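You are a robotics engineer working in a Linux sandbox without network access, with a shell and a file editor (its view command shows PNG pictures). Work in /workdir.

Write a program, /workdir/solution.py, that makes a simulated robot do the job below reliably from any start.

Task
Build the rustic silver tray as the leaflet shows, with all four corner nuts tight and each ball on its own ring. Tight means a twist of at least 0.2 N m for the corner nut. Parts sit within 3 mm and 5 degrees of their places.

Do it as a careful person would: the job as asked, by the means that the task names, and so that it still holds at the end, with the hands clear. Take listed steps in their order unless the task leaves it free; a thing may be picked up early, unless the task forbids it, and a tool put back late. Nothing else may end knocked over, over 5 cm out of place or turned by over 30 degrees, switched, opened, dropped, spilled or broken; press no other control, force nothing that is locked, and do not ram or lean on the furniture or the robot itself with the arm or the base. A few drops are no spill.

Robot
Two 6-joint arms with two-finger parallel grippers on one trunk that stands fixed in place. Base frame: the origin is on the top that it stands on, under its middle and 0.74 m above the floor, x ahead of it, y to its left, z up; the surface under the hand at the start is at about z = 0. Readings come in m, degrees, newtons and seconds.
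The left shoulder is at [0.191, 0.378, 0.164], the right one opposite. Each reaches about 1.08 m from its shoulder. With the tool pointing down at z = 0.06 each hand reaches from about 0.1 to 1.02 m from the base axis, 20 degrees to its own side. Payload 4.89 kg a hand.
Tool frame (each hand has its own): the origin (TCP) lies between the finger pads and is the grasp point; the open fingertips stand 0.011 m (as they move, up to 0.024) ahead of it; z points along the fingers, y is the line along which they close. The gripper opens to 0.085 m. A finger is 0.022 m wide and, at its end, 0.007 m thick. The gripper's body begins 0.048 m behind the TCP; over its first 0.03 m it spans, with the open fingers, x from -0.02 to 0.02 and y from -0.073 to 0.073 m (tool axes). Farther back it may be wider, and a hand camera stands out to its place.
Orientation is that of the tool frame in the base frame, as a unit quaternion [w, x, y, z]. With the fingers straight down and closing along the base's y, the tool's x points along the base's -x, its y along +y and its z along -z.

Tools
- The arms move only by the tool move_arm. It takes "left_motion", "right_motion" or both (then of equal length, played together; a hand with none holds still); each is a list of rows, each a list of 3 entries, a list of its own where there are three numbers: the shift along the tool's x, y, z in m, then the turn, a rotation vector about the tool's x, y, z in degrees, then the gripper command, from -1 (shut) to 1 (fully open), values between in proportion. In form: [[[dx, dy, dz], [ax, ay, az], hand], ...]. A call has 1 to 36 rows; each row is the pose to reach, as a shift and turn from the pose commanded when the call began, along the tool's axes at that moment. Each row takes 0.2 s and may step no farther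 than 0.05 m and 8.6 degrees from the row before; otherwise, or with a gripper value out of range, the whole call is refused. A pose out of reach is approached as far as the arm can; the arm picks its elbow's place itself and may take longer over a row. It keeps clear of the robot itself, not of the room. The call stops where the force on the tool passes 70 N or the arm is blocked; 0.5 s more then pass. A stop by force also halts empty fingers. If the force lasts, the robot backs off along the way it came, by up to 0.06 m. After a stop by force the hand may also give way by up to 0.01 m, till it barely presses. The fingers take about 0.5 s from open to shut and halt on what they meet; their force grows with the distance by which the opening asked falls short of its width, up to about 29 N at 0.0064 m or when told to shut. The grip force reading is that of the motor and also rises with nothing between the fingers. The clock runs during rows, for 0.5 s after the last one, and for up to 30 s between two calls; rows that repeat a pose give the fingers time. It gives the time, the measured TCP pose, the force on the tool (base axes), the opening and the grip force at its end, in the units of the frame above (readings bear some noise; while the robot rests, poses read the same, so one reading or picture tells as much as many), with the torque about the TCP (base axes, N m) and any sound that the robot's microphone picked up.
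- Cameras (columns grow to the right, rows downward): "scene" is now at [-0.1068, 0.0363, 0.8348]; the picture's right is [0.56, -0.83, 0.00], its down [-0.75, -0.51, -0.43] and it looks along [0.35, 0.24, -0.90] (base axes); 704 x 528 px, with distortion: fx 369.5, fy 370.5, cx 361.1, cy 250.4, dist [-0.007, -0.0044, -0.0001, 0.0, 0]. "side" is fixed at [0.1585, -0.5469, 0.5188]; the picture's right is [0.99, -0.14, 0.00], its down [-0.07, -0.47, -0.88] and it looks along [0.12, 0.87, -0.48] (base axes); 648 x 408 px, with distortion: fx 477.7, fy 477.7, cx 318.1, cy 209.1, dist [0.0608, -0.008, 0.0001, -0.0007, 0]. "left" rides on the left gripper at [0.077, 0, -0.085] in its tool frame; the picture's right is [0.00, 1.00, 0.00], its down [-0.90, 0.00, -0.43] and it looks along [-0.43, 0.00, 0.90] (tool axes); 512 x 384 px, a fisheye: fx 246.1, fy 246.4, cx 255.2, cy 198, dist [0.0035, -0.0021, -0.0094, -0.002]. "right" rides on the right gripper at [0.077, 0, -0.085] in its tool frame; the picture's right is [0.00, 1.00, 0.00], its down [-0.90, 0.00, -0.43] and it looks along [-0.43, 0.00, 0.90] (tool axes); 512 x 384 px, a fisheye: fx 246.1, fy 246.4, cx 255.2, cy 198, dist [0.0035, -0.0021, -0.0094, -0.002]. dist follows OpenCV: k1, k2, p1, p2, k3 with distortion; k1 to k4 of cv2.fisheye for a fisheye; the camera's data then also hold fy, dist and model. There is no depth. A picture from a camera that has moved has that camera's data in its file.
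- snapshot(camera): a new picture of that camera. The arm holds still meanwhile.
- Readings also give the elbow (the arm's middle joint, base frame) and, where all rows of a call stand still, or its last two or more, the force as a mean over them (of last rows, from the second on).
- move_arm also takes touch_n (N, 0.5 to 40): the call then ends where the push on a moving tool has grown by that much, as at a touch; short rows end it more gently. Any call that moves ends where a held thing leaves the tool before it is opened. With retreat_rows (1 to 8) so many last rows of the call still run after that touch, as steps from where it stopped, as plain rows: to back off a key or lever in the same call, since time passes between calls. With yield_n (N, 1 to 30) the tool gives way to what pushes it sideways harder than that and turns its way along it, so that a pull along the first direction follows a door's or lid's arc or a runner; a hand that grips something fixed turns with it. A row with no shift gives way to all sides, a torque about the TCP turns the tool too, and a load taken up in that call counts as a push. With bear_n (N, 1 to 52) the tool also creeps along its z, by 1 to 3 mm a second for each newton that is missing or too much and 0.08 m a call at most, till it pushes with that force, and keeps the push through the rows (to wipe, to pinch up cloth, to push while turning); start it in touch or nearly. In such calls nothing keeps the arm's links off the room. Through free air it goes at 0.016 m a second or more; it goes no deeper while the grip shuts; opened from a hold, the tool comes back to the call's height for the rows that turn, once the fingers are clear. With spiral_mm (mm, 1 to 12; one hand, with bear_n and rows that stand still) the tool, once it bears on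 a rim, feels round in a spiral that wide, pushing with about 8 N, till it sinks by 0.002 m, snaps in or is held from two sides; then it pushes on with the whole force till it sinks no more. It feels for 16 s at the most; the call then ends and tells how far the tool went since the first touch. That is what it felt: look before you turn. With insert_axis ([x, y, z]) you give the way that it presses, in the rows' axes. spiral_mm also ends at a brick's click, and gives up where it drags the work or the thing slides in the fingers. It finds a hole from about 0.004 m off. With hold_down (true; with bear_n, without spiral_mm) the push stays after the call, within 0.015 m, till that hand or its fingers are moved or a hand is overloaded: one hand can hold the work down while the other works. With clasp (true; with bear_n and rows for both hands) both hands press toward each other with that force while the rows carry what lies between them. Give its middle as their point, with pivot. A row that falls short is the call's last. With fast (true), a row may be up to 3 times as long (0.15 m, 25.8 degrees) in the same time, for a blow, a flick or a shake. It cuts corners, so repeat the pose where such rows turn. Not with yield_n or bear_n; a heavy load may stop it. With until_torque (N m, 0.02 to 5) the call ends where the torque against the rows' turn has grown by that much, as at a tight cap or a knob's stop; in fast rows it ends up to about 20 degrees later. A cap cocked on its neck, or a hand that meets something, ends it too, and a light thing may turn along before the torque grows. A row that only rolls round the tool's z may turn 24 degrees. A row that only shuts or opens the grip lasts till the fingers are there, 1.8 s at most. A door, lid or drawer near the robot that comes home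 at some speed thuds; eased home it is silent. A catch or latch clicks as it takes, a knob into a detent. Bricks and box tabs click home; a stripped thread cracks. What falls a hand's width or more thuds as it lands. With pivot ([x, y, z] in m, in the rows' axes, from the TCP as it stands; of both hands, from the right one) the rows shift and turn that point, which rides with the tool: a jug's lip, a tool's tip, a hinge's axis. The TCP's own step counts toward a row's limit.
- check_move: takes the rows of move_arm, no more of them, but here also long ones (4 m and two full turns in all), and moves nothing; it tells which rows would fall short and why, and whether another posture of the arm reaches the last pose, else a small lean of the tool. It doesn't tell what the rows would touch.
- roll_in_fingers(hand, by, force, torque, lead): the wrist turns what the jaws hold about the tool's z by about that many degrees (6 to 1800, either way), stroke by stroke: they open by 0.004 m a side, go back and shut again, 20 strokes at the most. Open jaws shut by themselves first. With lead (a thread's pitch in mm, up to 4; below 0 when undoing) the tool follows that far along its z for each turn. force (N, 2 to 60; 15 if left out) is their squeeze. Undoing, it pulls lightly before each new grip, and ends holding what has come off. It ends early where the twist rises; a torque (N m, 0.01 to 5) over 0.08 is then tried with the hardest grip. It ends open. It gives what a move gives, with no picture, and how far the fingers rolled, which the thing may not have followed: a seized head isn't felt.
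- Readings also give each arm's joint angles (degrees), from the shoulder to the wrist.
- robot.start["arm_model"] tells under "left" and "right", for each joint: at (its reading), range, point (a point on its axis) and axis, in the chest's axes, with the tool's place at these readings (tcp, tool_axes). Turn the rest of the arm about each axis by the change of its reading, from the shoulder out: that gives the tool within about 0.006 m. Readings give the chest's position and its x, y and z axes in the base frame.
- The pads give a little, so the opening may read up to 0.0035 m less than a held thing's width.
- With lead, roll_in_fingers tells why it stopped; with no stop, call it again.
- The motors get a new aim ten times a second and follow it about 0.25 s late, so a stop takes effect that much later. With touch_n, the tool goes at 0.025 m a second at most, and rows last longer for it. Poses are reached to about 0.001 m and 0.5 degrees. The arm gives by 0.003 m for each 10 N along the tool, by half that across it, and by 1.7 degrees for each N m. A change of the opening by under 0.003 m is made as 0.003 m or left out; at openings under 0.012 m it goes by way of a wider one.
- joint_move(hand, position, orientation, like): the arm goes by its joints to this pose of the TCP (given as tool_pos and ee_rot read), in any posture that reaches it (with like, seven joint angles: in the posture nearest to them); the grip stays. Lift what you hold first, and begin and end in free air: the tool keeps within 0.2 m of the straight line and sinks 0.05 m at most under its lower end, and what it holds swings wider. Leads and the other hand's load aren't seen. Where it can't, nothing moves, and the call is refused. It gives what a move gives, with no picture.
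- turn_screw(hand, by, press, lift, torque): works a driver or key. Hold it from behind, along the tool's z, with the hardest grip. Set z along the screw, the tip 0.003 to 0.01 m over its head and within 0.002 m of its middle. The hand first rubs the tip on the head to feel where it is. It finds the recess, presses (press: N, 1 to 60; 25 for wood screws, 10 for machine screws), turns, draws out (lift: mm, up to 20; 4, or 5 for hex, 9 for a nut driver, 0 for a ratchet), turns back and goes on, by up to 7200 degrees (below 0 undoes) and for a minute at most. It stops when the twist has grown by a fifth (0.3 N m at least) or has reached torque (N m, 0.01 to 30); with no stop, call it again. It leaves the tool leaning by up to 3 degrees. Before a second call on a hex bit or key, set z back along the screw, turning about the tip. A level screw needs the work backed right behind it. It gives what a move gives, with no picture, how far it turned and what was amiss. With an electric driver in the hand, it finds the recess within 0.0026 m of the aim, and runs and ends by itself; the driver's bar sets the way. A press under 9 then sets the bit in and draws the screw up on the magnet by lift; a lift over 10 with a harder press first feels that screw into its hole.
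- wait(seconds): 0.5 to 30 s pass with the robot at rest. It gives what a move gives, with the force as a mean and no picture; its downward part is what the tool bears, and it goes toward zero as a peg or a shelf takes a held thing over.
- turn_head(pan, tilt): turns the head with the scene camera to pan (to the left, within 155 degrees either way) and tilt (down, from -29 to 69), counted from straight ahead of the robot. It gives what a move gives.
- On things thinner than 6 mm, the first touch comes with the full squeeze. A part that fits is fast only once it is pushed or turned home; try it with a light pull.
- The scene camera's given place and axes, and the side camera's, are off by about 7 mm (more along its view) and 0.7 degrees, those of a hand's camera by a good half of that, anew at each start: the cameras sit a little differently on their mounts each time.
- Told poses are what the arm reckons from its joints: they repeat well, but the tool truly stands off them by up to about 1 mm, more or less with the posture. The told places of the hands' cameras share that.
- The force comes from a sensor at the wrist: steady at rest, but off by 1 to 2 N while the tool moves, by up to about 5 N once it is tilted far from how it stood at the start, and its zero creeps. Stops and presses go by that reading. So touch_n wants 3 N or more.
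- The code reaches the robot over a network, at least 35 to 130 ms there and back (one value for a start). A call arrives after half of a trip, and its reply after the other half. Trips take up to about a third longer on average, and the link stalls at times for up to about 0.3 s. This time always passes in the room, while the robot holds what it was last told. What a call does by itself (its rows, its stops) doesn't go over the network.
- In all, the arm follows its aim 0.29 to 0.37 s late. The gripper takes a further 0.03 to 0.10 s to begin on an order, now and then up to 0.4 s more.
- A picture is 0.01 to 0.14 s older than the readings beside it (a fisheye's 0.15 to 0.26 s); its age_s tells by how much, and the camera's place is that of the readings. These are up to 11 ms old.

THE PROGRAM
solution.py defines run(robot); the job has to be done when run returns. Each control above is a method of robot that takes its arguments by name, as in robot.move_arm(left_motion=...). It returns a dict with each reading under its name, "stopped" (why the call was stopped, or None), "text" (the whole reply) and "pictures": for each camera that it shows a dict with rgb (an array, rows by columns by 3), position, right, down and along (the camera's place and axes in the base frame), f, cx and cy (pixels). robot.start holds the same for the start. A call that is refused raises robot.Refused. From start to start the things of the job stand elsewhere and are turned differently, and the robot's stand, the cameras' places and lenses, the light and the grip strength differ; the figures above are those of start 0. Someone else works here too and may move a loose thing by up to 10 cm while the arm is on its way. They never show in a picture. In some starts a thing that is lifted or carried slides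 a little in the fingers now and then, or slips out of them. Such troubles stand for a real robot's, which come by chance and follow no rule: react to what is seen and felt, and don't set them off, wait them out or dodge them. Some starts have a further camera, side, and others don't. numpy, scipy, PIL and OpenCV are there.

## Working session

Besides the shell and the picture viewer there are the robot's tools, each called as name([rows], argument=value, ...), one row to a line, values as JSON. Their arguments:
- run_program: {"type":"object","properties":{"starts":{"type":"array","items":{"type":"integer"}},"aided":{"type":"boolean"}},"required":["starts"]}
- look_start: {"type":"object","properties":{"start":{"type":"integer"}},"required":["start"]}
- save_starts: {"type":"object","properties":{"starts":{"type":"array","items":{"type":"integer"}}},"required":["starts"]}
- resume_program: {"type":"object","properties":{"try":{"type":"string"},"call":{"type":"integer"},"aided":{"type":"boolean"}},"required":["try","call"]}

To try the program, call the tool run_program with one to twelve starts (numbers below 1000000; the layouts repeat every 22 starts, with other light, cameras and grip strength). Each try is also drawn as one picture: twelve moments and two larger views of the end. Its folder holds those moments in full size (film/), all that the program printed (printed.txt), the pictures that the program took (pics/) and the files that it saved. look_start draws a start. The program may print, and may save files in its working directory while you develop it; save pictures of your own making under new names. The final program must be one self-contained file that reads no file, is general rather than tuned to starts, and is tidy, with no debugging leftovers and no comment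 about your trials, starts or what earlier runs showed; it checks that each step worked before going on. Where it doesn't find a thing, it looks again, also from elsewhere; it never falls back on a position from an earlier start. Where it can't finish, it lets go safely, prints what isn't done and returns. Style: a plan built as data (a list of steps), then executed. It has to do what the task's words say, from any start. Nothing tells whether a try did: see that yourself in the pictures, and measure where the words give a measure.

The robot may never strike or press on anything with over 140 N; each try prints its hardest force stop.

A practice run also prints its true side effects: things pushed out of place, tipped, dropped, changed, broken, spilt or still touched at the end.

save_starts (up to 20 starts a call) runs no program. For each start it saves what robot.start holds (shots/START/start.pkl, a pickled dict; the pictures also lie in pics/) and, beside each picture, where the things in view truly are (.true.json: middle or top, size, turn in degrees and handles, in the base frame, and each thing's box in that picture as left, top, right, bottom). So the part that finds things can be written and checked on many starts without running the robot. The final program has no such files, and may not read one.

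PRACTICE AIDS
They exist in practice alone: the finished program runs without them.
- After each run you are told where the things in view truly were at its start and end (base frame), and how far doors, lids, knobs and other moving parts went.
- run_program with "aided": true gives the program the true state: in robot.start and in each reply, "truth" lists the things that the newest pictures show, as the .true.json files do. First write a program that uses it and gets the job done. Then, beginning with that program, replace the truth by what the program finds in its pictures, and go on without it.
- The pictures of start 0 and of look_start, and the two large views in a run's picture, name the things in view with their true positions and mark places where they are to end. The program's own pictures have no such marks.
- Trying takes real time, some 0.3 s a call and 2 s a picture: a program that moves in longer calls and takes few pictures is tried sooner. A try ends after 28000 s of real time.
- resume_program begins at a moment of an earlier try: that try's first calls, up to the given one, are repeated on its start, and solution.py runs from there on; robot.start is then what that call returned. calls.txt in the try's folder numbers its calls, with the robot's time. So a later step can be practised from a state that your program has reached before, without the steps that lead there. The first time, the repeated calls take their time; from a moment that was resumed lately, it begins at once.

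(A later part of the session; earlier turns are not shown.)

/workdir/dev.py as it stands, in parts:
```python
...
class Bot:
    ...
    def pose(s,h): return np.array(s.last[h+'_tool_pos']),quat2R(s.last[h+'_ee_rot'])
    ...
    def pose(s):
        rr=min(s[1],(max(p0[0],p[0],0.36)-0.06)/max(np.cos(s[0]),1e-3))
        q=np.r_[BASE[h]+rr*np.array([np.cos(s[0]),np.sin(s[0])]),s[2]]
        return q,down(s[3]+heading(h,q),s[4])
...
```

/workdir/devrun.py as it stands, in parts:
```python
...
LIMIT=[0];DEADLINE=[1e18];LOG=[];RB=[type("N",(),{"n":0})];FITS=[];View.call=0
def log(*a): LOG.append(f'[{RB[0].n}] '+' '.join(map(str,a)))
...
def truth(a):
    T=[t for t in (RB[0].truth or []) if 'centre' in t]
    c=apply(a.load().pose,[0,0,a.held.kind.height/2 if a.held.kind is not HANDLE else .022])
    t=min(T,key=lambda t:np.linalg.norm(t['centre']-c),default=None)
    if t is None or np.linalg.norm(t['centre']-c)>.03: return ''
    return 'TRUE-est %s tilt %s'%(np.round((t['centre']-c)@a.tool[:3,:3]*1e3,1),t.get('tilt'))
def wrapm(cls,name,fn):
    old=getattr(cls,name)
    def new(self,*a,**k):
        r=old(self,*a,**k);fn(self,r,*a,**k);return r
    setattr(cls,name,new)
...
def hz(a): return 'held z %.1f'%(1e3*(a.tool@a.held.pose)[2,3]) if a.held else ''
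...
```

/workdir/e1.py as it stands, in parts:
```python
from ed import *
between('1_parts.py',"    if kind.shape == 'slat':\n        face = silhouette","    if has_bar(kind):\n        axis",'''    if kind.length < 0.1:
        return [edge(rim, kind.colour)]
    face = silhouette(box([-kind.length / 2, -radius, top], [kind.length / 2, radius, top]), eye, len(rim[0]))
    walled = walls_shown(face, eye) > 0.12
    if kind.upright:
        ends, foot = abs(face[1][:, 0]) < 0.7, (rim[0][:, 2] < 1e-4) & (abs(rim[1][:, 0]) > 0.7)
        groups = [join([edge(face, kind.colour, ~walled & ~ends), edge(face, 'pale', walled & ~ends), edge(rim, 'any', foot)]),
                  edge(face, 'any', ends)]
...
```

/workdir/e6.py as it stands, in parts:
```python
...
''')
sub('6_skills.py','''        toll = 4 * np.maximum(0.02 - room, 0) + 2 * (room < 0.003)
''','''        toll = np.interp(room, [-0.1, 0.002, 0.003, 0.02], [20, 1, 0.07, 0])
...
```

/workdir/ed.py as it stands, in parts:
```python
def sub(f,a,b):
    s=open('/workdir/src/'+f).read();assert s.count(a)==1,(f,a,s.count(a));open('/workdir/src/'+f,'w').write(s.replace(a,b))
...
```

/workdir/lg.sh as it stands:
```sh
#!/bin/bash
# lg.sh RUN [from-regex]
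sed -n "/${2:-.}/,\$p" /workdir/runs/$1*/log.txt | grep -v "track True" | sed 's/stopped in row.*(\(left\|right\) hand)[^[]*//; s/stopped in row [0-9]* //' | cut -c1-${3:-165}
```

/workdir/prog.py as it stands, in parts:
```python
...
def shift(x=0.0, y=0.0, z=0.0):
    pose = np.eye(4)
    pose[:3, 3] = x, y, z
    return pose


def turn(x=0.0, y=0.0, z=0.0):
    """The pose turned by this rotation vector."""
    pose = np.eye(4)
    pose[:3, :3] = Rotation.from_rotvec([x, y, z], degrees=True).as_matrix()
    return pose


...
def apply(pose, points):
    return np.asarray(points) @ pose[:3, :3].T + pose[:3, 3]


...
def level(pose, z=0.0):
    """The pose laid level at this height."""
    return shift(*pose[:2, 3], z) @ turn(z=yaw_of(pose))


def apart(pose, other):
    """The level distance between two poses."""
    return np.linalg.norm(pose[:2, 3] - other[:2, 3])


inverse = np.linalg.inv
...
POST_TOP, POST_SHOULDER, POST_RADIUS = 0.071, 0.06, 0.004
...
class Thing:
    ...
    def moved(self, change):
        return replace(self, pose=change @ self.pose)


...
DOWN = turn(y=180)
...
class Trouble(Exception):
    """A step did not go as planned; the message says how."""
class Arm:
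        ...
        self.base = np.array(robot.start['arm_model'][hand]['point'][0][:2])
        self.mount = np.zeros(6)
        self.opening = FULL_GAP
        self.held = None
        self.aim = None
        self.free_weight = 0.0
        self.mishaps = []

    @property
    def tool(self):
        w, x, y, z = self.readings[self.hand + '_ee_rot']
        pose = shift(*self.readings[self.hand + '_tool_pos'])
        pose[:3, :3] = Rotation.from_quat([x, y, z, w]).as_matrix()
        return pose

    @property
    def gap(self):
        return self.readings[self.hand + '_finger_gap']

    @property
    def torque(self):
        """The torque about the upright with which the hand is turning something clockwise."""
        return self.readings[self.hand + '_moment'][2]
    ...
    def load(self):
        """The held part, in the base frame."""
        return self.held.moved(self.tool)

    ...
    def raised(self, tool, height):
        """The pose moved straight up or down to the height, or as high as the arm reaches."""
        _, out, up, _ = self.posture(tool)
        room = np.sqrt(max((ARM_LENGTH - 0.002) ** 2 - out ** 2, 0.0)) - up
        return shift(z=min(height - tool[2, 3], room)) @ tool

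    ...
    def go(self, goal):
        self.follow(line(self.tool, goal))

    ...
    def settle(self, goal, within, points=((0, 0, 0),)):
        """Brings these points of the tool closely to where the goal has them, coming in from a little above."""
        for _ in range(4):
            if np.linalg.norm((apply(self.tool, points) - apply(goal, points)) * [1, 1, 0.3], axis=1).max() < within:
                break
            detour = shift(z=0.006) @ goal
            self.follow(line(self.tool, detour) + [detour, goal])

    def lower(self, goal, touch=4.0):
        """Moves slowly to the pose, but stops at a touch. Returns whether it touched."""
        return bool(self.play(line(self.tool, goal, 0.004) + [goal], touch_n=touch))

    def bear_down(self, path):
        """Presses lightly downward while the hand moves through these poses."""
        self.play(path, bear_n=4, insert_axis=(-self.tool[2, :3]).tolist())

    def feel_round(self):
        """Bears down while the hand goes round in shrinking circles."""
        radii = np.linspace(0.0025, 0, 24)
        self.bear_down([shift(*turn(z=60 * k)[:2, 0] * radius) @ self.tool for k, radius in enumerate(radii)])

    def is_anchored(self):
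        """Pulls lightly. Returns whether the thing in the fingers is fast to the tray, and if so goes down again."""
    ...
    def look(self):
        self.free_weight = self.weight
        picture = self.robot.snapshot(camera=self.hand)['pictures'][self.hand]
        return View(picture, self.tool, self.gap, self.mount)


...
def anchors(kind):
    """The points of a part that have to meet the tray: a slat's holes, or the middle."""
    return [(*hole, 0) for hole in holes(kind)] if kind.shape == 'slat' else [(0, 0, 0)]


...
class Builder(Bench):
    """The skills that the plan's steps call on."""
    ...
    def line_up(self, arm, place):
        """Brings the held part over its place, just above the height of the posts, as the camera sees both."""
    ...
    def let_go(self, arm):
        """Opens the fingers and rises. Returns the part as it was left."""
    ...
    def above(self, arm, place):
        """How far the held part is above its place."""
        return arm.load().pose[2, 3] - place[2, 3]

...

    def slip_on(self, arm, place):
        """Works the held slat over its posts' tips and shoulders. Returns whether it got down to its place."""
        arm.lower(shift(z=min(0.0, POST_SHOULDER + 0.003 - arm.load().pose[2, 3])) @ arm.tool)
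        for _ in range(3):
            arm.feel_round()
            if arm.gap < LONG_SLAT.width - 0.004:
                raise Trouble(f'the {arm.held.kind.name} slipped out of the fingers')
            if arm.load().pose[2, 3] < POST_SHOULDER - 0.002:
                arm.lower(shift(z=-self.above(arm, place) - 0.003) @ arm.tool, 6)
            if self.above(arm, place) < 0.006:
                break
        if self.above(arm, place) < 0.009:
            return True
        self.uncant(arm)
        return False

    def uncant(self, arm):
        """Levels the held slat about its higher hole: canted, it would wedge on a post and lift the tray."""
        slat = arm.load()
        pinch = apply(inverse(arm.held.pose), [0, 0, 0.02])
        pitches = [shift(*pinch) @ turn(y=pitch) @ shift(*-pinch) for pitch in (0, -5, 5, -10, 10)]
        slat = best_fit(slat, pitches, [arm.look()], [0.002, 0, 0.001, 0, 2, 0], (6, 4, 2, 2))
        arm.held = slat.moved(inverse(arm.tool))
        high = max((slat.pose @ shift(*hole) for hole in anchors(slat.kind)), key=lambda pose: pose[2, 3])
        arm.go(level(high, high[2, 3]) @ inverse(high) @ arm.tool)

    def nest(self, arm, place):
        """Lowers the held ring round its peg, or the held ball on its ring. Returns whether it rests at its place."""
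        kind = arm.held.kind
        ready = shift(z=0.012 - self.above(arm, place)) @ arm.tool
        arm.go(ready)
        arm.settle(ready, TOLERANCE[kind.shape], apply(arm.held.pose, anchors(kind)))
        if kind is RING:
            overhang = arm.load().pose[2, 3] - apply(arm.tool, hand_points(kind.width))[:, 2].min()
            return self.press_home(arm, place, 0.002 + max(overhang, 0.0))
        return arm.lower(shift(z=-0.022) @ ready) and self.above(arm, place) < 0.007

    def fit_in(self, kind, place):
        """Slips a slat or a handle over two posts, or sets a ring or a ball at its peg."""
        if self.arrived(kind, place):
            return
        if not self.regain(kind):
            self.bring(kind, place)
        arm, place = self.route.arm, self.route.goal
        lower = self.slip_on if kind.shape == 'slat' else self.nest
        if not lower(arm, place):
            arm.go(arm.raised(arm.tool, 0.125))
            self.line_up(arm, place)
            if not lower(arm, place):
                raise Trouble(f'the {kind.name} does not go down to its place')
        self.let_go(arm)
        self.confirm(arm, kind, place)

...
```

```bash
cd /workdir && for s in 97 98 2 17; do echo == $s; ./lg.sh 070_start$s "step 2" 250 | grep -v "note\|choose\|examine\|carry" | sed -n '4,22p' | sed 's/array//g; s/grip [0-9.]* //; s/ gap 0.02[0-9]*//'; done
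```

```text
== 97
[63]   held [-30.35  -0.54  25.42  -0.     0.    -0.07] 0.92 TRUE-est [0.5 0.5 1.7] tilt 1
[63]   misfit 0.56 line_up 0.92 [ 0.11  0.17 64.68 -0.16  0.    0.17]
[65]   SABOTAGE engaged hole x(tool) 95 miss 4.1 tray [(([375., 339.,  35.]), -88.0, 0)]
[66]   touch (450.4,372.7,96.4 y-86.60 t0.3) dz 8.0
[67]   bear held z 61.4 F[0.3 0.9 1.6] M[-0.31  0.05  0.03]
[68]   bear held z 54.1 F[0.1 1.8 2.7] M[-0.35  0.06  0.01]
[69]   touch (450.6,373.6,72.7 y-86.35 t0.2) dz 38.5
[70]   bear held z 45.6 F[-0.1  0.6  2.4] M[-0.13  0.09 -0.05]
[71]   touch (450.3,373.3,70.4 y-86.35 t0.2) dz 36.1
[72]   BEFORE held z 45.1 TRUE-est [ 1.   0.3 -4.9] tilt 10 tray [(([375., 339.,  35.]), -88.0, 0)]
[75]   UNCANT [-28.92  -0.54  30.49   0.     7.4   -0.07] 0.32 held z 55.0 TRUE-est [ 0.5  0.4 -7.2] tilt 12 F[ 0.  -0.3 -3. ] M[0.22 0.17 0.1 ] tray [(([374., 338.,  39.]), -88.0, 2)]
[75]   slip_on False held z 55.0 F[ 0.  -0.3 -3. ] M[0.22 0.17 0.1 ]
[78]   held [-28.92  -0.54  30.49   0.     7.4   -0.07] 0.32 TRUE-est [-0.1  0.6 -6.9] tilt 12
[78]   track False 1 (374.8,339.3,0.0 y-87.67 t0.0) 0.92
[79]   SOUND ['heard: thud']
[79]   STOP 
[79] ## layer 1: long slat 1: the left arm did not get to [0.39 0.4  0.2 ]: 
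[88]   looked round long slat [448. 346.] missing False TILTED 
[93]   track False 2 (374.8,339.3,0.0 y-87.67 t0.0) 0.92
== 98
[67]   held [-29.92   0.13  26.23  -0.    -0.    -0.02] 0.95 TRUE-est [-0.7 -0.5  1.2] tilt 0
[67]   misfit 0.76 line_up 0.95 [ 0.26  0.06 65.2  -0.07 -0.14  0.3 ]
[71]   SABOTAGE engaged hole x(tool) 95 miss -4.1 tray [(([ 363., -213.,   35.]), -36.0, 0)]
[72]   touch (431.4,-168.7,90.7 y143.28 t0.7) dz 1.6
[73]   bear held z 58.0 F[ 0.6 -1.3  2.6] M[ 0.19  0.16 -0.01]
[74]   touch (432.2,-169.3,72.5 y143.39 t0.8) dz 37.8
[75]   bear held z 45.9 F[ 0.3 -0.5  3.4] M[ 0.16  0.23 -0.02]
[76]   touch (431.6,-169.0,70.8 y143.28 t1.2) dz 36.2
[77]   bear held z 44.1 F[ 0.  -0.7  3.1] M[0.1  0.08 0.05]
[78]   touch (431.9,-169.4,69.7 y143.39 t0.8) dz 34.8
[79]   BEFORE held z 43.9 TRUE-est [ 0.6  0.1 -5.1] tilt 10 tray [(([ 361., -212.,   35.]), -36.0, 0)]
[82]   UNCANT [-31.04   0.13  23.91  -0.    -7.68  -0.02] 0.58 held z 63.8 TRUE-est [ 1.  -0.  -3.1] tilt 3 F[-0.9 -0.4 -3.6] M[ 0.16  0.21 -0.02] tray [(([ 363., -212.,   53.]), -37.0, 7)]
[82]   slip_on False held z 63.8 F[-0.9 -0.4 -3.6] M[ 0.16  0.21 -0.02]
[85]   held [-31.04   0.13  23.91  -0.    -7.68  -0.02] 0.58 TRUE-est [ 0.3 -0.2 -3.5] tilt 2
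[85]   track False 1 (362.0,-213.5,0.0 y-35.91 t0.0) 0.92
[87]   track False 1 (362.0,-213.5,0.0 y-35.91 t0.0) 0.92
[88]   SOUND ['heard: thud']
[88]   STOP 
[88] ## layer 1: long slat 1: the right arm did not get to [ 0.36 -0.21  0.15]: 
== 2
[67]   held [-29.93   0.1   25.52  -0.     0.     0.15] 0.90 TRUE-est [0.  0.  0.7] tilt 0
[67]   misfit 0.80 line_up 0.90 [ 0.28 -0.23 64.66  0.07  0.14  0.24]
[68]   SABOTAGE engaged hole x(tool) -155 miss -3.0 tray [(([ 372., -211.,   35.]), -36.0, 0)]
[69]   touch (440.4,-166.4,96.3 y145.34 t0.1) dz 7.9
[70]   bear held z 49.5 F[ 0.1  0.5 -0.5] M[-0.04  0.01 -0.04]
[71]   touch (440.1,-166.2,37.8 y145.45 t0.5) dz 3.4
[71]   slip_on True held z 12.5 F[ 0.  -0.2  1.9] M[0.13 0.23 0.05]
[78]   misfit 0.94 sighted 0.79 [-0.03 -0.2   0.14  0.    0.23  0.34]
[78]   sighted True z 12.1 t0.2 0.79
[78] ## done: layer 1: long slat 1
[78] == step 3 layer 1: long slat 2 clock 217.8 real 157
[88]   held [-29.94   0.18  25.25   0.    -0.    -0.09] 0.91 TRUE-est [-0.1  0.5  0. ] tilt 0
[90]   held [-29.94   0.18  25.25   0.    -0.    -0.09] 0.91 TRUE-est [0.3 0.1 0.5] tilt 1
[95]   held [-29.94   0.18  25.25   0.     0.    -0.09] 0.91 TRUE-est [ 0.6 -0.   0.4] tilt 1
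[95]   misfit 0.89 line_up 0.91 [ 0.42 -0.23 65.39  0.03 -0.11  0.26]
[98]   held [-29.94   0.18  25.25   0.     0.    -0.09] 0.91 TRUE-est [ 0.6 -0.8  1.1] tilt 1
[98]   misfit 0.64 line_up 0.91 [-0.16 -0.07 65.09  0.03 -0.11 -0.25]
[102]   SABOTAGE engaged hole x(tool) 95 miss -3.5 tray [(([ 373., -211.,   35.]), -35.0, 0)]
[103]   touch (354.5,-288.5,96.0 y143.89 t0.3) dz 7.7
== 17
[62]   held [-30.78  -1.02  25.61  -0.    -0.     0.02] 0.95 TRUE-est [0.4 0.9 1.1] tilt 1
[62]   misfit 0.35 line_up 0.95 [-0.17 -0.   65.06  0.24 -0.08 -0.14]
[64]   SABOTAGE engaged hole x(tool) 94 miss -3.4 tray [(([371., 337.,  35.]), -91.0, 0)]
[65]   touch (443.8,307.3,96.3 y87.73 t0.3) dz 7.7
[66]   bear held z 59.0 F[ 0.2 -1.1  1.9] M[0.18 0.12 0.08]
[67]   bear held z 37.1 F[-0.3 -0.4  0.3] M[ 0.06 -0.04  0.  ]
[68]   touch (444.6,306.6,38.1 y87.73 t0.5) dz 3.3
[68]   slip_on True held z 12.2 F[ 0.  -0.2  1.2] M[0.09 0.03 0.03]
[75]   misfit 1.13 sighted 0.73 [ 0.42  0.57  0.92 -0.   -0.07 -0.22]
[75]   sighted True z 12.9 t0.1 0.73
[75] ## done: layer 1: long slat 1
[75] == step 3 layer 1: long slat 2 clock 222.8 real 165
[84]   held [-45.38   1.32  25.34   0.    -0.     0.28] 0.96 TRUE-est [-0.5 -1.   0.5] tilt 0
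[86]   held [-47.14   1.31  25.34   0.    -0.     0.28] 0.53 TRUE-est [ 1.4 -1.6  4.4] tilt 4
[88]   held [-47.14   1.31  25.34   0.    -0.     0.28] 0.53 TRUE-est [ 1.8 -1.8  4.3] tilt 4
[88]   misfit 0.35 line_up 0.53 [-0.07 -0.11 65.26  0.09 -0.24  0.11]
[90]   SABOTAGE engaged hole x(tool) -172 miss -4.0 tray [(([371., 339.,  35.]), -92.0, 0)]
[92]   bear held z 60.4 F[0.1 0.5 2.3] M[-0.08 -0.01 -0.01]
[93]   bear held z 59.8 F[ 0.2 -0.4  3.5] M[-0.02  0.09  0.02]
```

```bash
cd /workdir
python3 - <<'E'
import glob,re,collections
C=collections.Counter();ex=[]
for f in sorted(glob.glob('runs/04[4-9]*/log.txt')+glob.glob('runs/05[0-3]*/log.txt')+glob.glob('runs/059*/log.txt')):
    seq=[];step=''
    for l in open(f):
        if '== step' in l: step=l.split('== step')[1].split('clock')[0]
        if 'line_up' in l: seq=[]
        if ' bear held' in l or ' touch ' in l: seq.append(l.strip())
        if 'slip_on' in l:
            b=[s for s in seq if 'bear' in s];C[(len(b),'True' in l,'touch' in seq[0])]+=1
            if len(b)>1 and 'True' in l: ex.append((f[5:17],step[-22:],[re.sub(r'.*held z (\S+).*M(\[.*\]).*',r'\1 \2',s) for s in b]))
print(C)
for e in ex: print(*e)
E
```

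```text
Counter({(1, True, False): 200, (1, True, True): 55, (2, True, True): 5, (3, False, False): 2, (2, True, False): 2})
046_start57/  layer 3: long slat 1  ['58.8 [-0.01  0.1   0.03]', '49.2 [0.01 0.14 0.03]']
046_start76/ layer 2: short slat 2  ['58.1 [-0.11  0.02  0.09]', '45.8 [-0.07 -0.04  0.03]']
046_start81/  layer 3: long slat 2  ['58.3 [ 0.08 -0.03  0.03]', '48.8 [ 0.03 -0.05  0.16]']
052_start71/  8 layer 4: handle 1  ['58.2 [ 0.16 -0.05 -0.05]', '51.9 [ 0.15 -0.08 -0.04]']
052_start75/ layer 2: short slat 2  ['58.2 [-0.07 -0.06 -0.03]', '43.4 [-0.12 -0.01  0.  ]']
059_start94/ layer 2: short slat 2  ['60.9 [0.01 0.03 0.03]', '47.4 [0.05 0.01 0.03]']
059_start94/  layer 3: long slat 2  ['58.1 [0.04 0.04 0.03]', '47.7 [ 0.09 -0.04  0.01]']
```

```bash
cd /workdir && cp src_v8/6_skills.py src/6_skills.py && python3 - <<'E'
from ed import *
sub('3_arm.py','''    @property
    def weight(self):''','''    @property
    def tipping(self):
        """The torque about the line between the fingers; a push from below on the camera's side raises it."""
        return self.tool[:3, 1] @ self.readings[self.hand + '_moment']

    @property
    def weight(self):''')
sub('3_arm.py','''    def feel_round(self):
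        """Bears down while the hand goes round in shrinking circles."""
        radii = np.linspace(0.0025, 0, 24)
        self.bear_down([shift(*turn(z=60 * k)[:2, 0] * radius) @ self.tool for k, radius in enumerate(radii)])
''','''    def feel_round(self, sway=0.0):
        """Bears down while the hand goes round in shrinking circles, and sways to and fro by up to so many degrees."""
        self.bear_down([shift(*turn(z=60 * k)[:2, 0] * 0.0025 * share) @ self.tool
                        @ turn(z=sway * share * np.sin(np.radians(45 * k)))
                        for k, share in enumerate(np.linspace(1, 0, 24))])
''')
s=open('src/6_skills.py').read()
a=s.index('    def slip_on(self');b=s.index('    def nest(self')
s=s[:a]+'''    def slip_on(self, arm, place):
        """Works the held slat over its posts' tips and shoulders, down to its place.

        If only one end is held up, the slat cants in the fingers, and pressing on would wedge it.
        """
        kind, free, uneven = arm.held.kind, arm.tipping, 0.0
        arm.lower(shift(z=min(0.0, POST_SHOULDER + 0.003 - arm.load().pose[2, 3])) @ arm.tool)
        for _ in range(3):
            arm.feel_round(np.degrees(0.006 / kind.length))
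            if arm.gap < kind.width - 0.004:
                raise Trouble(f'the {kind.name} slipped out of the fingers')
            uneven = max(uneven, arm.tipping - free, key=abs)
            if arm.load().pose[2, 3] < POST_SHOULDER - 0.002 and abs(uneven) < 0.13:
                arm.lower(shift(z=-self.above(arm, place) - 0.003) @ arm.tool, 6)
            if self.above(arm, place) < 0.006 or abs(uneven) >= 0.13:
                break
        if self.above(arm, place) > 0.009:
            if arm.is_anchored():
                self.unwedge(arm, np.sign(uneven))
            raise Trouble(f'the {kind.name} does not go down its posts')

    def unwedge(self, arm, side):
        """Swings the held slat's end on this side of the tool off its post's tip, and lowers it till it is level."""
        low, high = sorted((apply(arm.held.pose, hole) for hole in anchors(arm.held.kind)), key=lambda p: side * p[0])
        cant = np.degrees((POST_TOP - arm.load().pose[2, 3]) / high[0])
        pinch = shift(z=high[2] - 0.006)
        canted = pinch @ turn(y=cant) @ inverse(pinch)
        post = shift(*apply(arm.tool @ canted, low))
        swing = np.degrees(0.035 / arm.held.kind.length)
        swung = min((post @ turn(z=angle) @ inverse(post) @ arm.tool for angle in (swing, -swing)),
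                    key=lambda tool: apart(tool, self.tray.pose))
        hole = canted @ shift(*low)
        arm.go(swung)
        arm.go(swung @ hole @ turn(y=-cant) @ inverse(hole))
        arm.held = arm.held.moved(canted)
        if arm.is_anchored():
            self.let_go(arm)

'''+s[b:]
open('src/6_skills.py','w').write(s)
sub('6_skills.py','''        lower = self.slip_on if kind.shape == 'slat' else self.nest
        if not lower(arm, place):
            arm.go(arm.raised(arm.tool, 0.125))
            self.line_up(arm, place)
            if not lower(arm, place):
''','''        if kind.shape == 'slat':
            self.slip_on(arm, place)
        elif not self.nest(arm, place):
            arm.go(arm.raised(arm.tool, 0.125))
            self.line_up(arm, place)
            if not self.nest(arm, place):
''')
E
python3 build.py; python3 - <<'E'
from prog import *
# sign check: tool down, end on the camera's side (+x of the tool) must come up for a positive cant
t=DOWN;c=turn(y=8);print(apply(t@c,[.1,0,0]))
E
cat > exp7.py <<'E'
import devrun
from devrun import *
def hook(b):
    old=Builder.slip_on;done=set();rng=np.random.default_rng(int(b.arms[0].readings['right_tool_pos'][0]*1e4)%1000+SEED)
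    def trayt():
        return [(np.round(np.array(t['centre'])*1e3).tolist(),t.get('yaw'),t.get('tilt')) for t in (RB[0].truth or []) if 'floor' in t.get('name','')]
    def slip_on(s,arm,place):
        key=len(s.mounted)
        if key in done: return old(s,arm,place)
        done.add(key);load=arm.load();end=rng.integers(2);hole=anchors(load.kind)[end];deep=key<4 and rng.random()<DEEP
        miss=rng.choice([-1,1])*(rng.uniform(.006,.0075) if deep else rng.uniform(.002,.006))
        p=load.pose@shift(*hole);goal=p@turn(z=np.degrees(miss/2/hole[0]))@inverse(p)@arm.tool
        arm.settle(goal,.0007,apply(arm.held.pose,anchors(load.kind)))
        log('  SABOTAGE',load.kind.name,'DEEP'*int(deep),'engaged x %.0f miss %.1f'%(1e3*apply(arm.held.pose,hole)[0],miss*1e3),'free %.2f'%arm.tipping,trayt())
        if not deep: return old(s,arm,place)
        free=arm.tipping;arm.lower(shift(z=.063-arm.load().pose[2,3])@arm.tool);arm.feel_round();un=arm.tipping-free
        for _ in range(2): arm.lower(shift(z=-s.above(arm,place)-.003)@arm.tool,6);arm.feel_round()
        arm.look();log('  WEDGED',hz(arm),truth(arm),'uneven %.2f'%un)
        if s.above(arm,place)>.009:
            if arm.is_anchored(): s.unwedge(arm,np.sign(un))
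            raise Trouble('wedged (sabotage)')
    Builder.slip_on=slip_on
    wrapm(Arm,'feel_round',lambda s,r,*a:log('  tipping %.2f'%s.tipping))
    def after(s,r,arm,side):
        arm.look();log('  UNWEDGED',hz(arm),truth(arm) if arm.held else 'LET GO',trayt())
    wrapm(Builder,'unwedge',after)
    pa=Builder.put_aside
    def put_aside(s,arm):
        arm.look();log('  LIFTED',truth(arm),trayt());pa(s,arm)
    Builder.put_aside=put_aside
SEED=0;DEEP=.4
def run(robot): devrun.LIMIT[0]=3;devrun.go(robot,stop=8,hook=hook,minutes=14)
E
printf 'import sys; sys.path.insert(0,"/workdir")\nfrom exp7 import run\n' > solution.py
```

```text
[-0.09902681  0.          0.01391731]
```

run_program(starts=[97,98,17,2], aided=true)

```text
start 97: the program ran to its end; ended at 685 s after 310 calls; force stops 0; side effects: tray short1 is still touched; picture: runs/071_start97/film.png
truly, at the start (base frame, m): plank floor middle [0.306, 0.329, 0.035], turned -83.0 degrees; long slat middle [0.318, 0.53, 0.014], turned 0.0 degrees; long slat middle [0.318, 0.576, 0.014], turned 0.0 degrees; long slat middle [0.318, 0.622, 0.014], turned 0.0 degrees; long slat middle [0.318, 0.668, 0.014], turned 0.0 degrees; short slat middle [0.303, 0.714, 0.014], turned 0.0 degrees; short slat middle [0.303, 0.76, 0.014], turned 0.0 degrees; tray handle middle [0.303, 0.132, 0.03], turned 0.0 degrees; tray handle middle [0.303, 0.082, 0.03], turned 0.0 degrees; ball ring middle [0.226, -0.029, 0.016], turned -90.0 degrees; white plastered ball middle [0.208, -0.093, 0.033], turned -90.0 degrees; ball ring middle [0.299, -0.029, 0.016], turned -90.0 degrees; large silver ball middle [0.281, -0.093, 0.039], turned -90.0 degrees; ball ring middle [0.372, -0.029, 0.016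], turned -90.0 degrees; small silver ball middle [0.354, -0.093, 0.029], turned -90.0 degrees; ball ring middle [0.445, -0.029, 0.016], turned -90.0 degrees
truly, at the end (base frame, m): plank floor middle [0.368, 0.33, 0.035], turned -94.0 degrees; long slat middle [0.318, 0.53, 0.014], turned 0.0 degrees; long slat middle [0.318, 0.576, 0.014], turned 0.0 degrees; long slat middle [0.443, 0.325, 0.018], turned -94.0 degrees; long slat middle [0.294, 0.336, 0.018], turned -94.0 degrees; short slat middle [0.36, 0.217, 0.03], turned 5.0 degrees; short slat middle [0.359, 0.205, 0.05], turned -4.0 degrees; tray handle middle [0.303, 0.132, 0.03], turned 0.0 degrees; tray handle middle [0.303, 0.082, 0.03], turned 0.0 degrees; ball ring middle [0.226, -0.029, 0.016], turned -90.0 degrees; white plastered ball middle [0.208, -0.093, 0.033], turned -90.0 degrees; ball ring middle [0.299, -0.029, 0.016], turned -90.0 degrees; large silver ball middle [0.281, -0.093, 0.039], turned -90.0 degrees; ball ring middle [0.372, -0.029, 0.016], turned -90.0 degrees; small silver ball middle [0.354, -0.093, 0.029], turned -90.0 degrees; ball ring middle [0.445, -0.029, 0.016], turned -90.0 degrees
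69 layer 1: long slat 1: the long slat does not go down its posts
121 layer 1: long slat 2: the long slat does not go down its posts
224 layer 2: short slat 1: the short slat does not go down its posts
267 layer 2: short slat 1: the short slat does not go down its posts
310 layer 2: short slat 1: the short slat does not go down its posts
repeated trouble
real 370

start 98: the program ran to its end; ended at 721 s after 296 calls; force stops 0; side effects: tray long1 is still touched; picture: runs/071_start98/film.png
truly, at the start (base frame, m): plank floor middle [0.293, -0.224, 0.035], turned -17.0 degrees; long slat middle [0.368, -0.02, 0.014], turned 0.0 degrees; long slat middle [0.368, 0.026, 0.014], turned 0.0 degrees; long slat middle [0.368, 0.072, 0.014], turned 0.0 degrees; long slat middle [0.368, 0.118, 0.014], turned 0.0 degrees; short slat middle [0.353, 0.164, 0.014], turned 0.0 degrees; short slat middle [0.267, 0.243, 0.01], turned 0.0 degrees; tray handle middle [0.353, -0.418, 0.03], turned 0.0 degrees; tray handle middle [0.353, -0.468, 0.03], turned 0.0 degrees; ball ring middle [0.276, -0.579, 0.016], turned -90.0 degrees; white plastered ball middle [0.229, -0.661, 0.031], turned 56.0 degrees; ball ring middle [0.349, -0.579, 0.016], turned -90.0 degrees; large silver ball middle [0.331, -0.643, 0.039], turned -90.0 degrees; ball ring middle [0.422, -0.579, 0.016], turned -90.0 degrees; small silver ball middle [0.404, -0.643, 0.029], turned -90.0 degrees; ball ring middle [0.495, -0.579, 0.016], turned -90.0 degrees
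truly, at the end (base frame, m): plank floor middle [0.364, -0.213, 0.035], turned -35.0 degrees; long slat middle [0.409, -0.152, 0.018], turned 145.0 degrees; long slat middle [0.321, -0.274, 0.038], turned 144.0 degrees; long slat middle [0.328, -0.265, 0.018], turned 150.0 degrees; long slat middle [0.321, 0.34, 0.006], turned -180.0 degrees; short slat middle [0.353, 0.164, 0.014], turned 0.0 degrees; short slat middle [0.267, 0.243, 0.01], turned 0.0 degrees; tray handle middle [0.353, -0.418, 0.03], turned 0.0 degrees; tray handle middle [0.353, -0.468, 0.03], turned 0.0 degrees; ball ring middle [0.276, -0.579, 0.016], turned -90.0 degrees; white plastered ball middle [0.229, -0.661, 0.031], turned 56.0 degrees; ball ring middle [0.349, -0.579, 0.016], turned -90.0 degrees; large silver ball middle [0.331, -0.643, 0.039], turned -90.0 degrees; ball ring middle [0.422, -0.579, 0.016], turned -90.0 degrees; small silver ball middle [0.404, -0.643, 0.029], turned -90.0 degrees; ball ring middle [0.495, -0.579, 0.016], turned -90.0 degrees
70 layer 1: long slat 1: the long slat does not go down its posts
164 layer 1: long slat 2: the fingers missed the long slat
214 layer 1: long slat 2: the long slat does not go down its posts
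257 layer 1: long slat 2: the long slat does not go down its posts
296 layer 1: long slat 2: the long slat does not go down its posts
repeated trouble
real 407

start 17: the program ran to its end; ended at 486 s after 203 calls; force stops 0; side effects: tray long2 is still touched; picture: runs/071_start17/film.png
truly, at the start (base frame, m): plank floor middle [0.312, 0.328, 0.035], turned -92.0 degrees; long slat middle [0.318, 0.53, 0.014], turned 0.0 degrees; long slat middle [0.318, 0.576, 0.014], turned 0.0 degrees; long slat middle [0.318, 0.622, 0.014], turned 0.0 degrees; long slat middle [0.318, 0.668, 0.014], turned 0.0 degrees; short slat middle [0.303, 0.714, 0.014], turned 0.0 degrees; short slat middle [0.356, 0.801, 0.012], turned 150.0 degrees; tray handle middle [0.303, 0.132, 0.03], turned 0.0 degrees; tray handle middle [0.303, 0.082, 0.03], turned 0.0 degrees; ball ring middle [0.226, -0.029, 0.016], turned -90.0 degrees; white plastered ball middle [0.208, -0.093, 0.033], turned -90.0 degrees; ball ring middle [0.299, -0.029, 0.016], turned -90.0 degrees; large silver ball middle [0.281, -0.093, 0.039], turned -90.0 degrees; ball ring middle [0.372, -0.029, 0.016], turned -90.0 degrees; small silver ball middle [0.354, -0.093, 0.029], turned -90.0 degrees; ball ring middle [0.434, -0.006, 0.016], turned 165.0 degrees
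truly, at the end (base frame, m): plank floor middle [0.37, 0.34, 0.035], turned -92.0 degrees; long slat middle [0.431, 0.337, 0.018], turned -86.0 degrees; long slat middle [0.318, 0.576, 0.014], turned 0.0 degrees; long slat middle [0.444, 0.337, 0.037], turned 88.0 degrees; long slat middle [0.318, 0.668, 0.014], turned 0.0 degrees; short slat middle [0.303, 0.714, 0.014], turned 0.0 degrees; short slat middle [0.356, 0.801, 0.012], turned 150.0 degrees; tray handle middle [0.303, 0.132, 0.03], turned 0.0 degrees; tray handle middle [0.303, 0.082, 0.03], turned 0.0 degrees; ball ring middle [0.226, -0.029, 0.016], turned -90.0 degrees; white plastered ball middle [0.208, -0.093, 0.033], turned -90.0 degrees; ball ring middle [0.299, -0.029, 0.016], turned -90.0 degrees; large silver ball middle [0.281, -0.093, 0.039], turned -90.0 degrees; ball ring middle [0.372, -0.029, 0.016], turned -90.0 degrees; small silver ball middle [0.354, -0.093, 0.029], turned -90.0 degrees; ball ring middle [0.434, -0.006, 0.016], turned 165.0 degrees
118 layer 1: long slat 1: the long slat does not go down its posts
164 layer 1: long slat 1: the long slat does not go down its posts
203 layer 1: long slat 1: the long slat does not go down its posts
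repeated trouble
real 271

start 2: the program ran to its end; ended at 489 s after 208 calls; force stops 0; side effects: tray long2 is still touched; picture: runs/071_start2/film.png
truly, at the start (base frame, m): plank floor middle [0.272, -0.201, 0.035], turned 15.0 degrees; long slat middle [0.368, -0.02, 0.014], turned 0.0 degrees; long slat middle [0.368, 0.026, 0.014], turned 0.0 degrees; long slat middle [0.368, 0.072, 0.014], turned 0.0 degrees; long slat middle [0.368, 0.118, 0.014], turned 0.0 degrees; short slat middle [0.353, 0.164, 0.014], turned 0.0 degrees; short slat middle [0.353, 0.21, 0.014], turned 0.0 degrees; tray handle middle [0.353, -0.418, 0.03], turned 0.0 degrees; tray handle middle [0.353, -0.468, 0.03], turned 0.0 degrees; ball ring middle [0.276, -0.579, 0.016], turned -90.0 degrees; white plastered ball middle [0.258, -0.643, 0.033], turned -90.0 degrees; ball ring middle [0.349, -0.579, 0.016], turned -90.0 degrees; large silver ball middle [0.331, -0.643, 0.039], turned -90.0 degrees; ball ring middle [0.422, -0.579, 0.016], turned -90.0 degrees; small silver ball middle [0.404, -0.643, 0.029], turned -90.0 degrees; ball ring middle [0.495, -0.579, 0.016], turned -90.0 degrees
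truly, at the end (base frame, m): plank floor middle [0.375, -0.211, 0.035], turned -37.0 degrees; long slat middle [0.41, -0.163, 0.018], turned 136.0 degrees; long slat middle [0.369, 0.026, 0.014], turned 0.0 degrees; long slat middle [0.419, -0.151, 0.037], turned 143.0 degrees; long slat middle [0.368, 0.118, 0.014], turned 0.0 degrees; short slat middle [0.353, 0.164, 0.014], turned 0.0 degrees; short slat middle [0.353, 0.21, 0.014], turned 0.0 degrees; tray handle middle [0.353, -0.418, 0.03], turned 0.0 degrees; tray handle middle [0.353, -0.468, 0.03], turned 0.0 degrees; ball ring middle [0.276, -0.579, 0.016], turned -90.0 degrees; white plastered ball middle [0.258, -0.643, 0.033], turned -90.0 degrees; ball ring middle [0.349, -0.579, 0.016], turned -90.0 degrees; large silver ball middle [0.331, -0.643, 0.039], turned -90.0 degrees; ball ring middle [0.422, -0.579, 0.016], turned -90.0 degrees; small silver ball middle [0.404, -0.643, 0.029], turned -90.0 degrees; ball ring middle [0.495, -0.579, 0.016], turned -90.0 degrees
119 layer 1: long slat 1: the long slat does not go down its posts
163 layer 1: long slat 1: the long slat does not go down its posts
208 layer 1: long slat 1: the long slat does not go down its posts
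repeated trouble
real 265
```

```bash
cd /workdir && cat > lw.sh <<'E'
#!/bin/bash
for d in /workdir/runs/$1*; do echo "== $d"; grep "SABOTAGE\|WEDGED\|LIFTED\|anchored\|tipping\| bear \|regain\|sighted [FT]\|##" $d/log.txt | sed -n '3,$p' | sed 's/ grip [0-9.]* F\[\([^]]*\)\].*/ F \1/; s/TRUE-est//; s/held z/z/; s/\.0,/,/g; s/layer //' | sed ':a;N;$!ba;s/\n\[[0-9]*\]   tipping/ tip/g' | cut -c1-${2:-140} | head -${3:-60}; done
E
chmod +x lw.sh; ./lw.sh 071 140 34
```

```text
== /workdir/runs/071_start17
[65]   SABOTAGE long slat DEEP engaged x 94 miss -6.7 free 0.05 [([372, 337, 35.0], -92, 0)]
[67]   bear z 56.8 F -0.1 -1.3  0.9 tip -0.26
[69]   bear z 46.3 F  0.3 -0.4  3.3 tip -0.07
[71]   bear z 44.6 F -0.1 -0.5  2.5 tip -0.10
[72]   WEDGED z 44.6  [ 1.3  0.2 -5.4] tilt 10 uneven -0.31
[74]   anchored True free -2.5 F  0.3 -0.5 -0.2
[78]   anchored True free -2.5 F  0.  -0.5  0.1
[81]   UNWEDGED  LET GO [([371, 338, 35.0], -92, 0)]
[81] ## 1: long slat 1: wedged (sabotage)
[87]   sighted False z 6.8 t2.4 0.51
[94]   regain False
[112]   bear z 44.3 F 0.6 0.2 0.4 tip -0.01
[114]   bear z 24.1 F -0.5 -0.1  5.9 tip 0.05
[116]   bear z 22.6 F -0.2  0.2  3.6 tip 0.04
[118]   anchored False free -0.7 F  0.2 -0.6 -0.4
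[118] ## 1: long slat 1: the long slat does not go down its posts
[120]   LIFTED  [-0.8 -1.  -1.7] tilt 1 [([370, 340, 35.0], -92, 0)]
[129]   sighted False z 7.4 t2.3 0.50
[136]   regain False
[163]   bear z 25.1 F -0.3 -1.1  2.8 tip -0.13
[164]   anchored False free 1.4 F -0.2 -0.1 -1.6
[164] ## 1: long slat 1: the long slat does not go down its posts
[167]   LIFTED  [-0.6 -0.6  1.2] tilt 0 [([370, 340, 35.0], -92, 0)]
[175]   sighted False z 7.1 t1.9 0.58
[182]   regain False
[197]   bear z 24.7 F -0.1 -0.6 -0.3 tip 0.07
[199]   bear z 24.2 F  0.1 -0.2  3.7 tip -0.04
[201]   bear z 23.8 F -0.3 -1.8  4.9 tip 0.05
[203]   anchored False free 1.4 F  0.6  0.  -1.3
[203] ## 1: long slat 1: the long slat does not go down its posts
== /workdir/runs/071_start2
[69]   SABOTAGE long slat DEEP engaged x -171 miss -6.4 free 0.11 [([372, -211, 35.0], -36, 0)]
[71]   bear z 68.9 F -1.3  0.8  4.4 tip 0.40
[73]   bear z 66.3 F -0.3  0.7  3.  tip 0.36
[75]   bear z 62.6 F -1.3  0.4  5.1 tip 0.28
[76]   WEDGED z 62.6  [0.4 0.3 3.6] tilt 5 uneven 0.29
[78]   anchored True free -5.1 F -1.1  0.7  0.5
[82]   anchored True free -5.1 F -1.9  1.5  0.7
[85]   UNWEDGED  LET GO [([374, -210, 35.0], -36, 0)]
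[85] ## 1: long slat 1: wedged (sabotage)
[91]   sighted False z 4.9 t1.9 0.52
[98]   regain False
[113]   bear z 42.6 F  0.3  0.5 -0.1 tip 0.01
[115]   bear z 24.6 F -0.2  0.8  3.3 tip -0.08
[117]   bear z 24.6 F -0.1  0.4  3.7 tip 0.02
[119]   anchored False free -0.1 F -0.3  0.8 -1. 
[119] ## 1: long slat 1: the long slat does not go down its posts
[122]   LIFTED  [ 0.  -0.4 -0. ] tilt 0 [([374, -211, 35.0], -37, 0)]
[130]   sighted False z 4.6 t1.4 0.52
[137]   regain False
[157]   bear z 27.9 F -0.2 -0.2 -0.8 tip -0.02
[159]   bear z 24.1 F  0.  -0.5  1.7 tip -0.06
[161]   bear z 24.0 F  1.4 -0.1  3.2 tip -0.11
[163]   anchored False free 0.8 F  0.1 -1.  -1.7
[163] ## 1: long slat 1: the long slat does not go down its posts
[165]   LIFTED  [0.6 1.4 0. ] tilt 0 [([375, -210, 35.0], -37, 0)]
[174]   sighted False z 6.2 t2.9 0.49
[181]   regain False
[202]   bear z 47.3 F -0.6 -0.4  0.9 tip 0.02
[204]   bear z 24.8 F 0.7 0.9 3.2 tip -0.04
[206]   bear z 24.8 F 0.  0.4 3.  tip -0.05
[208]   anchored False free -0.2 F -0.2  0.1 -0.8
[208] ## 1: long slat 1: the long slat does not go down its posts
== /workdir/runs/071_start97
[66]   SABOTAGE long slat  engaged x 95 miss 5.3 free 0.07 [([366, 329, 35.0], -95, 0)]
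[68]   bear z 64.1 F  0.7 -0.9  1.6 tip -0.19
[69]   anchored False free 0.5 F  0.   0.3 -0.7
[69] ## 1: long slat 1: the long slat does not go down its posts
[71]   LIFTED  [ 0.9 -1.2 -0.7] tilt 3 [([366, 329, 35.0], -94, 0)]
[80]   sighted False z 3.5 t0.0 0.44
[80]   regain False
[96]   bear z 37.8 F -0.2 -0.2 -0.2 tip 0.05
[104]   sighted True z 12.6 t0.1 0.77
[104] ## done: 1: long slat 1
[118]   SABOTAGE long slat  engaged x 80 miss -4.1 free -0.04 [([366, 329, 35.0], -94, 0)]
[120]   bear z 62.8 F  0.5 -0.7  1.2 tip -0.22
[121]   anchored False free 0.3 F  0.1  0.3 -0.9
[121] ## 1: long slat 2: the long slat does not go down its posts
[123]   LIFTED  [ 0.6 -1.2 -0.9] tilt 3 [([367, 330, 35.0], -94, 0)]
[132]   sighted False z 5.4 t0.5 0.29
[132]   regain False
[149]   bear z 32.5 F  0.5 -0.2 -0.3 tip -0.00
[157]   sighted True z 13.6 t0.3 0.66
[157] ## done: 1: long slat 2
[173]   SABOTAGE short slat DEEP engaged x 75 miss -6.8 free -0.01 [([367, 329, 35.0], -94, 0)]
[175]   bear z 61.9 F -0.7  0.5  3.  tip -0.24
[177]   bear z 57.8 F -2.3  0.3  5.4 tip -0.13
[179]   bear z 56.6 F -1.5  0.5  5.7 tip -0.01
[180]   WEDGED z 56.6  [ 0.8 -1.8 -1.4] tilt 10 uneven -0.23
[182]   anchored True free -5.7 F -0.7 -0.7 -2. 
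[186]   anchored True free -5.7 F 0.2 0.3 0. 
[189]   UNWEDGED  LET GO [([368, 328, 35.0], -94, 0)]
[189] ## 2: short slat 1: wedged (sabotage)
[195]   sighted False z 23.0 t0.5 0.35
[202]   regain False
[218]   bear z 40.1 F -0.1  0.2 -0.2 tip 0.00
[220]   bear z 35.8 F -1.2 -0.1  6.1 tip -0.02
[222]   bear z 35.7 F -0.2 -0.2  3.4 tip -0.04
== /workdir/runs/071_start98
[67]   SABOTAGE long slat  engaged x 96 miss -4.8 free -0.07 [([363, -213, 35.0], -36, 0)]
[69]   bear z 56.3 F  0.7 -1.2  1.6 tip -0.33
[70]   anchored False free 0.4 F -0.2 -0.8 -0.6
[70] ## 1: long slat 1: the long slat does not go down its posts
[73]   LIFTED  [-0.9 -0.4 -0.4] tilt 1 [([362, -212, 35.0], -36, 0)]
[81]   sighted False z 1.0 t0.0 0.42
[81]   regain False
[96]   bear z 44.1 F  0.1 -0.3  0.5 tip 0.06
[104]   sighted True z 12.5 t0.2 0.78
[104] ## done: 1: long slat 1
[118]   SABOTAGE long slat DEEP engaged x -155 miss 7.2 free -0.01 [([362, -212, 35.0], -36, 0)]
[120]   bear z 60.6 F -1.  -0.3  3.2 tip 0.16
[122]   bear z 56.0 F -0.7 -0.7  3.3 tip 0.02
[124]   bear z 55.0 F -0.9 -0.2  3.1 tip 0.04
[125]   WEDGED z 55.0  [-0.4  0.2  4. ] tilt 9 uneven 0.17
[127]   anchored True free -3.1 F  0.5 -1.4 -0.7
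[131]   anchored True free -3.1 F -0.1 -0.7  0.2
[134]   UNWEDGED  LET GO [([362, -213, 35.0], -36, 0)]
[134] ## 1: long slat 2: wedged (sabotage)
[140]   sighted False z 14.2 t1.1 0.41
[147]   regain False
[164] ## 1: long slat 2: the fingers missed the long slat
[170]   sighted False z 14.2 t1.1 0.42
[177]   regain False
[208]   bear z 43.7 F -0.1 -1.   0.3 tip 0.06
[210]   bear z 26.5 F -0.4 -0.7  3.8 tip 0.02
[212]   bear z 26.4 F -1.2  0.2  4.2 tip -0.06
[214]   anchored False free 0.4 F  0.   0.3 -1.3
[214] ## 1: long slat 2: the long slat does not go down its posts
[217]   LIFTED  [-0.5 -1.1  2.2] tilt 0 [([362, -213, 35.0], -36, 0)]
[225]   sighted False z 13.7 t1.3 0.41
[233]   regain False
[251]   bear z 51.1 F 0.2 0.  0.  tip -0.02
[253]   bear z 24.9 F -0.3  0.6  5.1 tip -0.04
```

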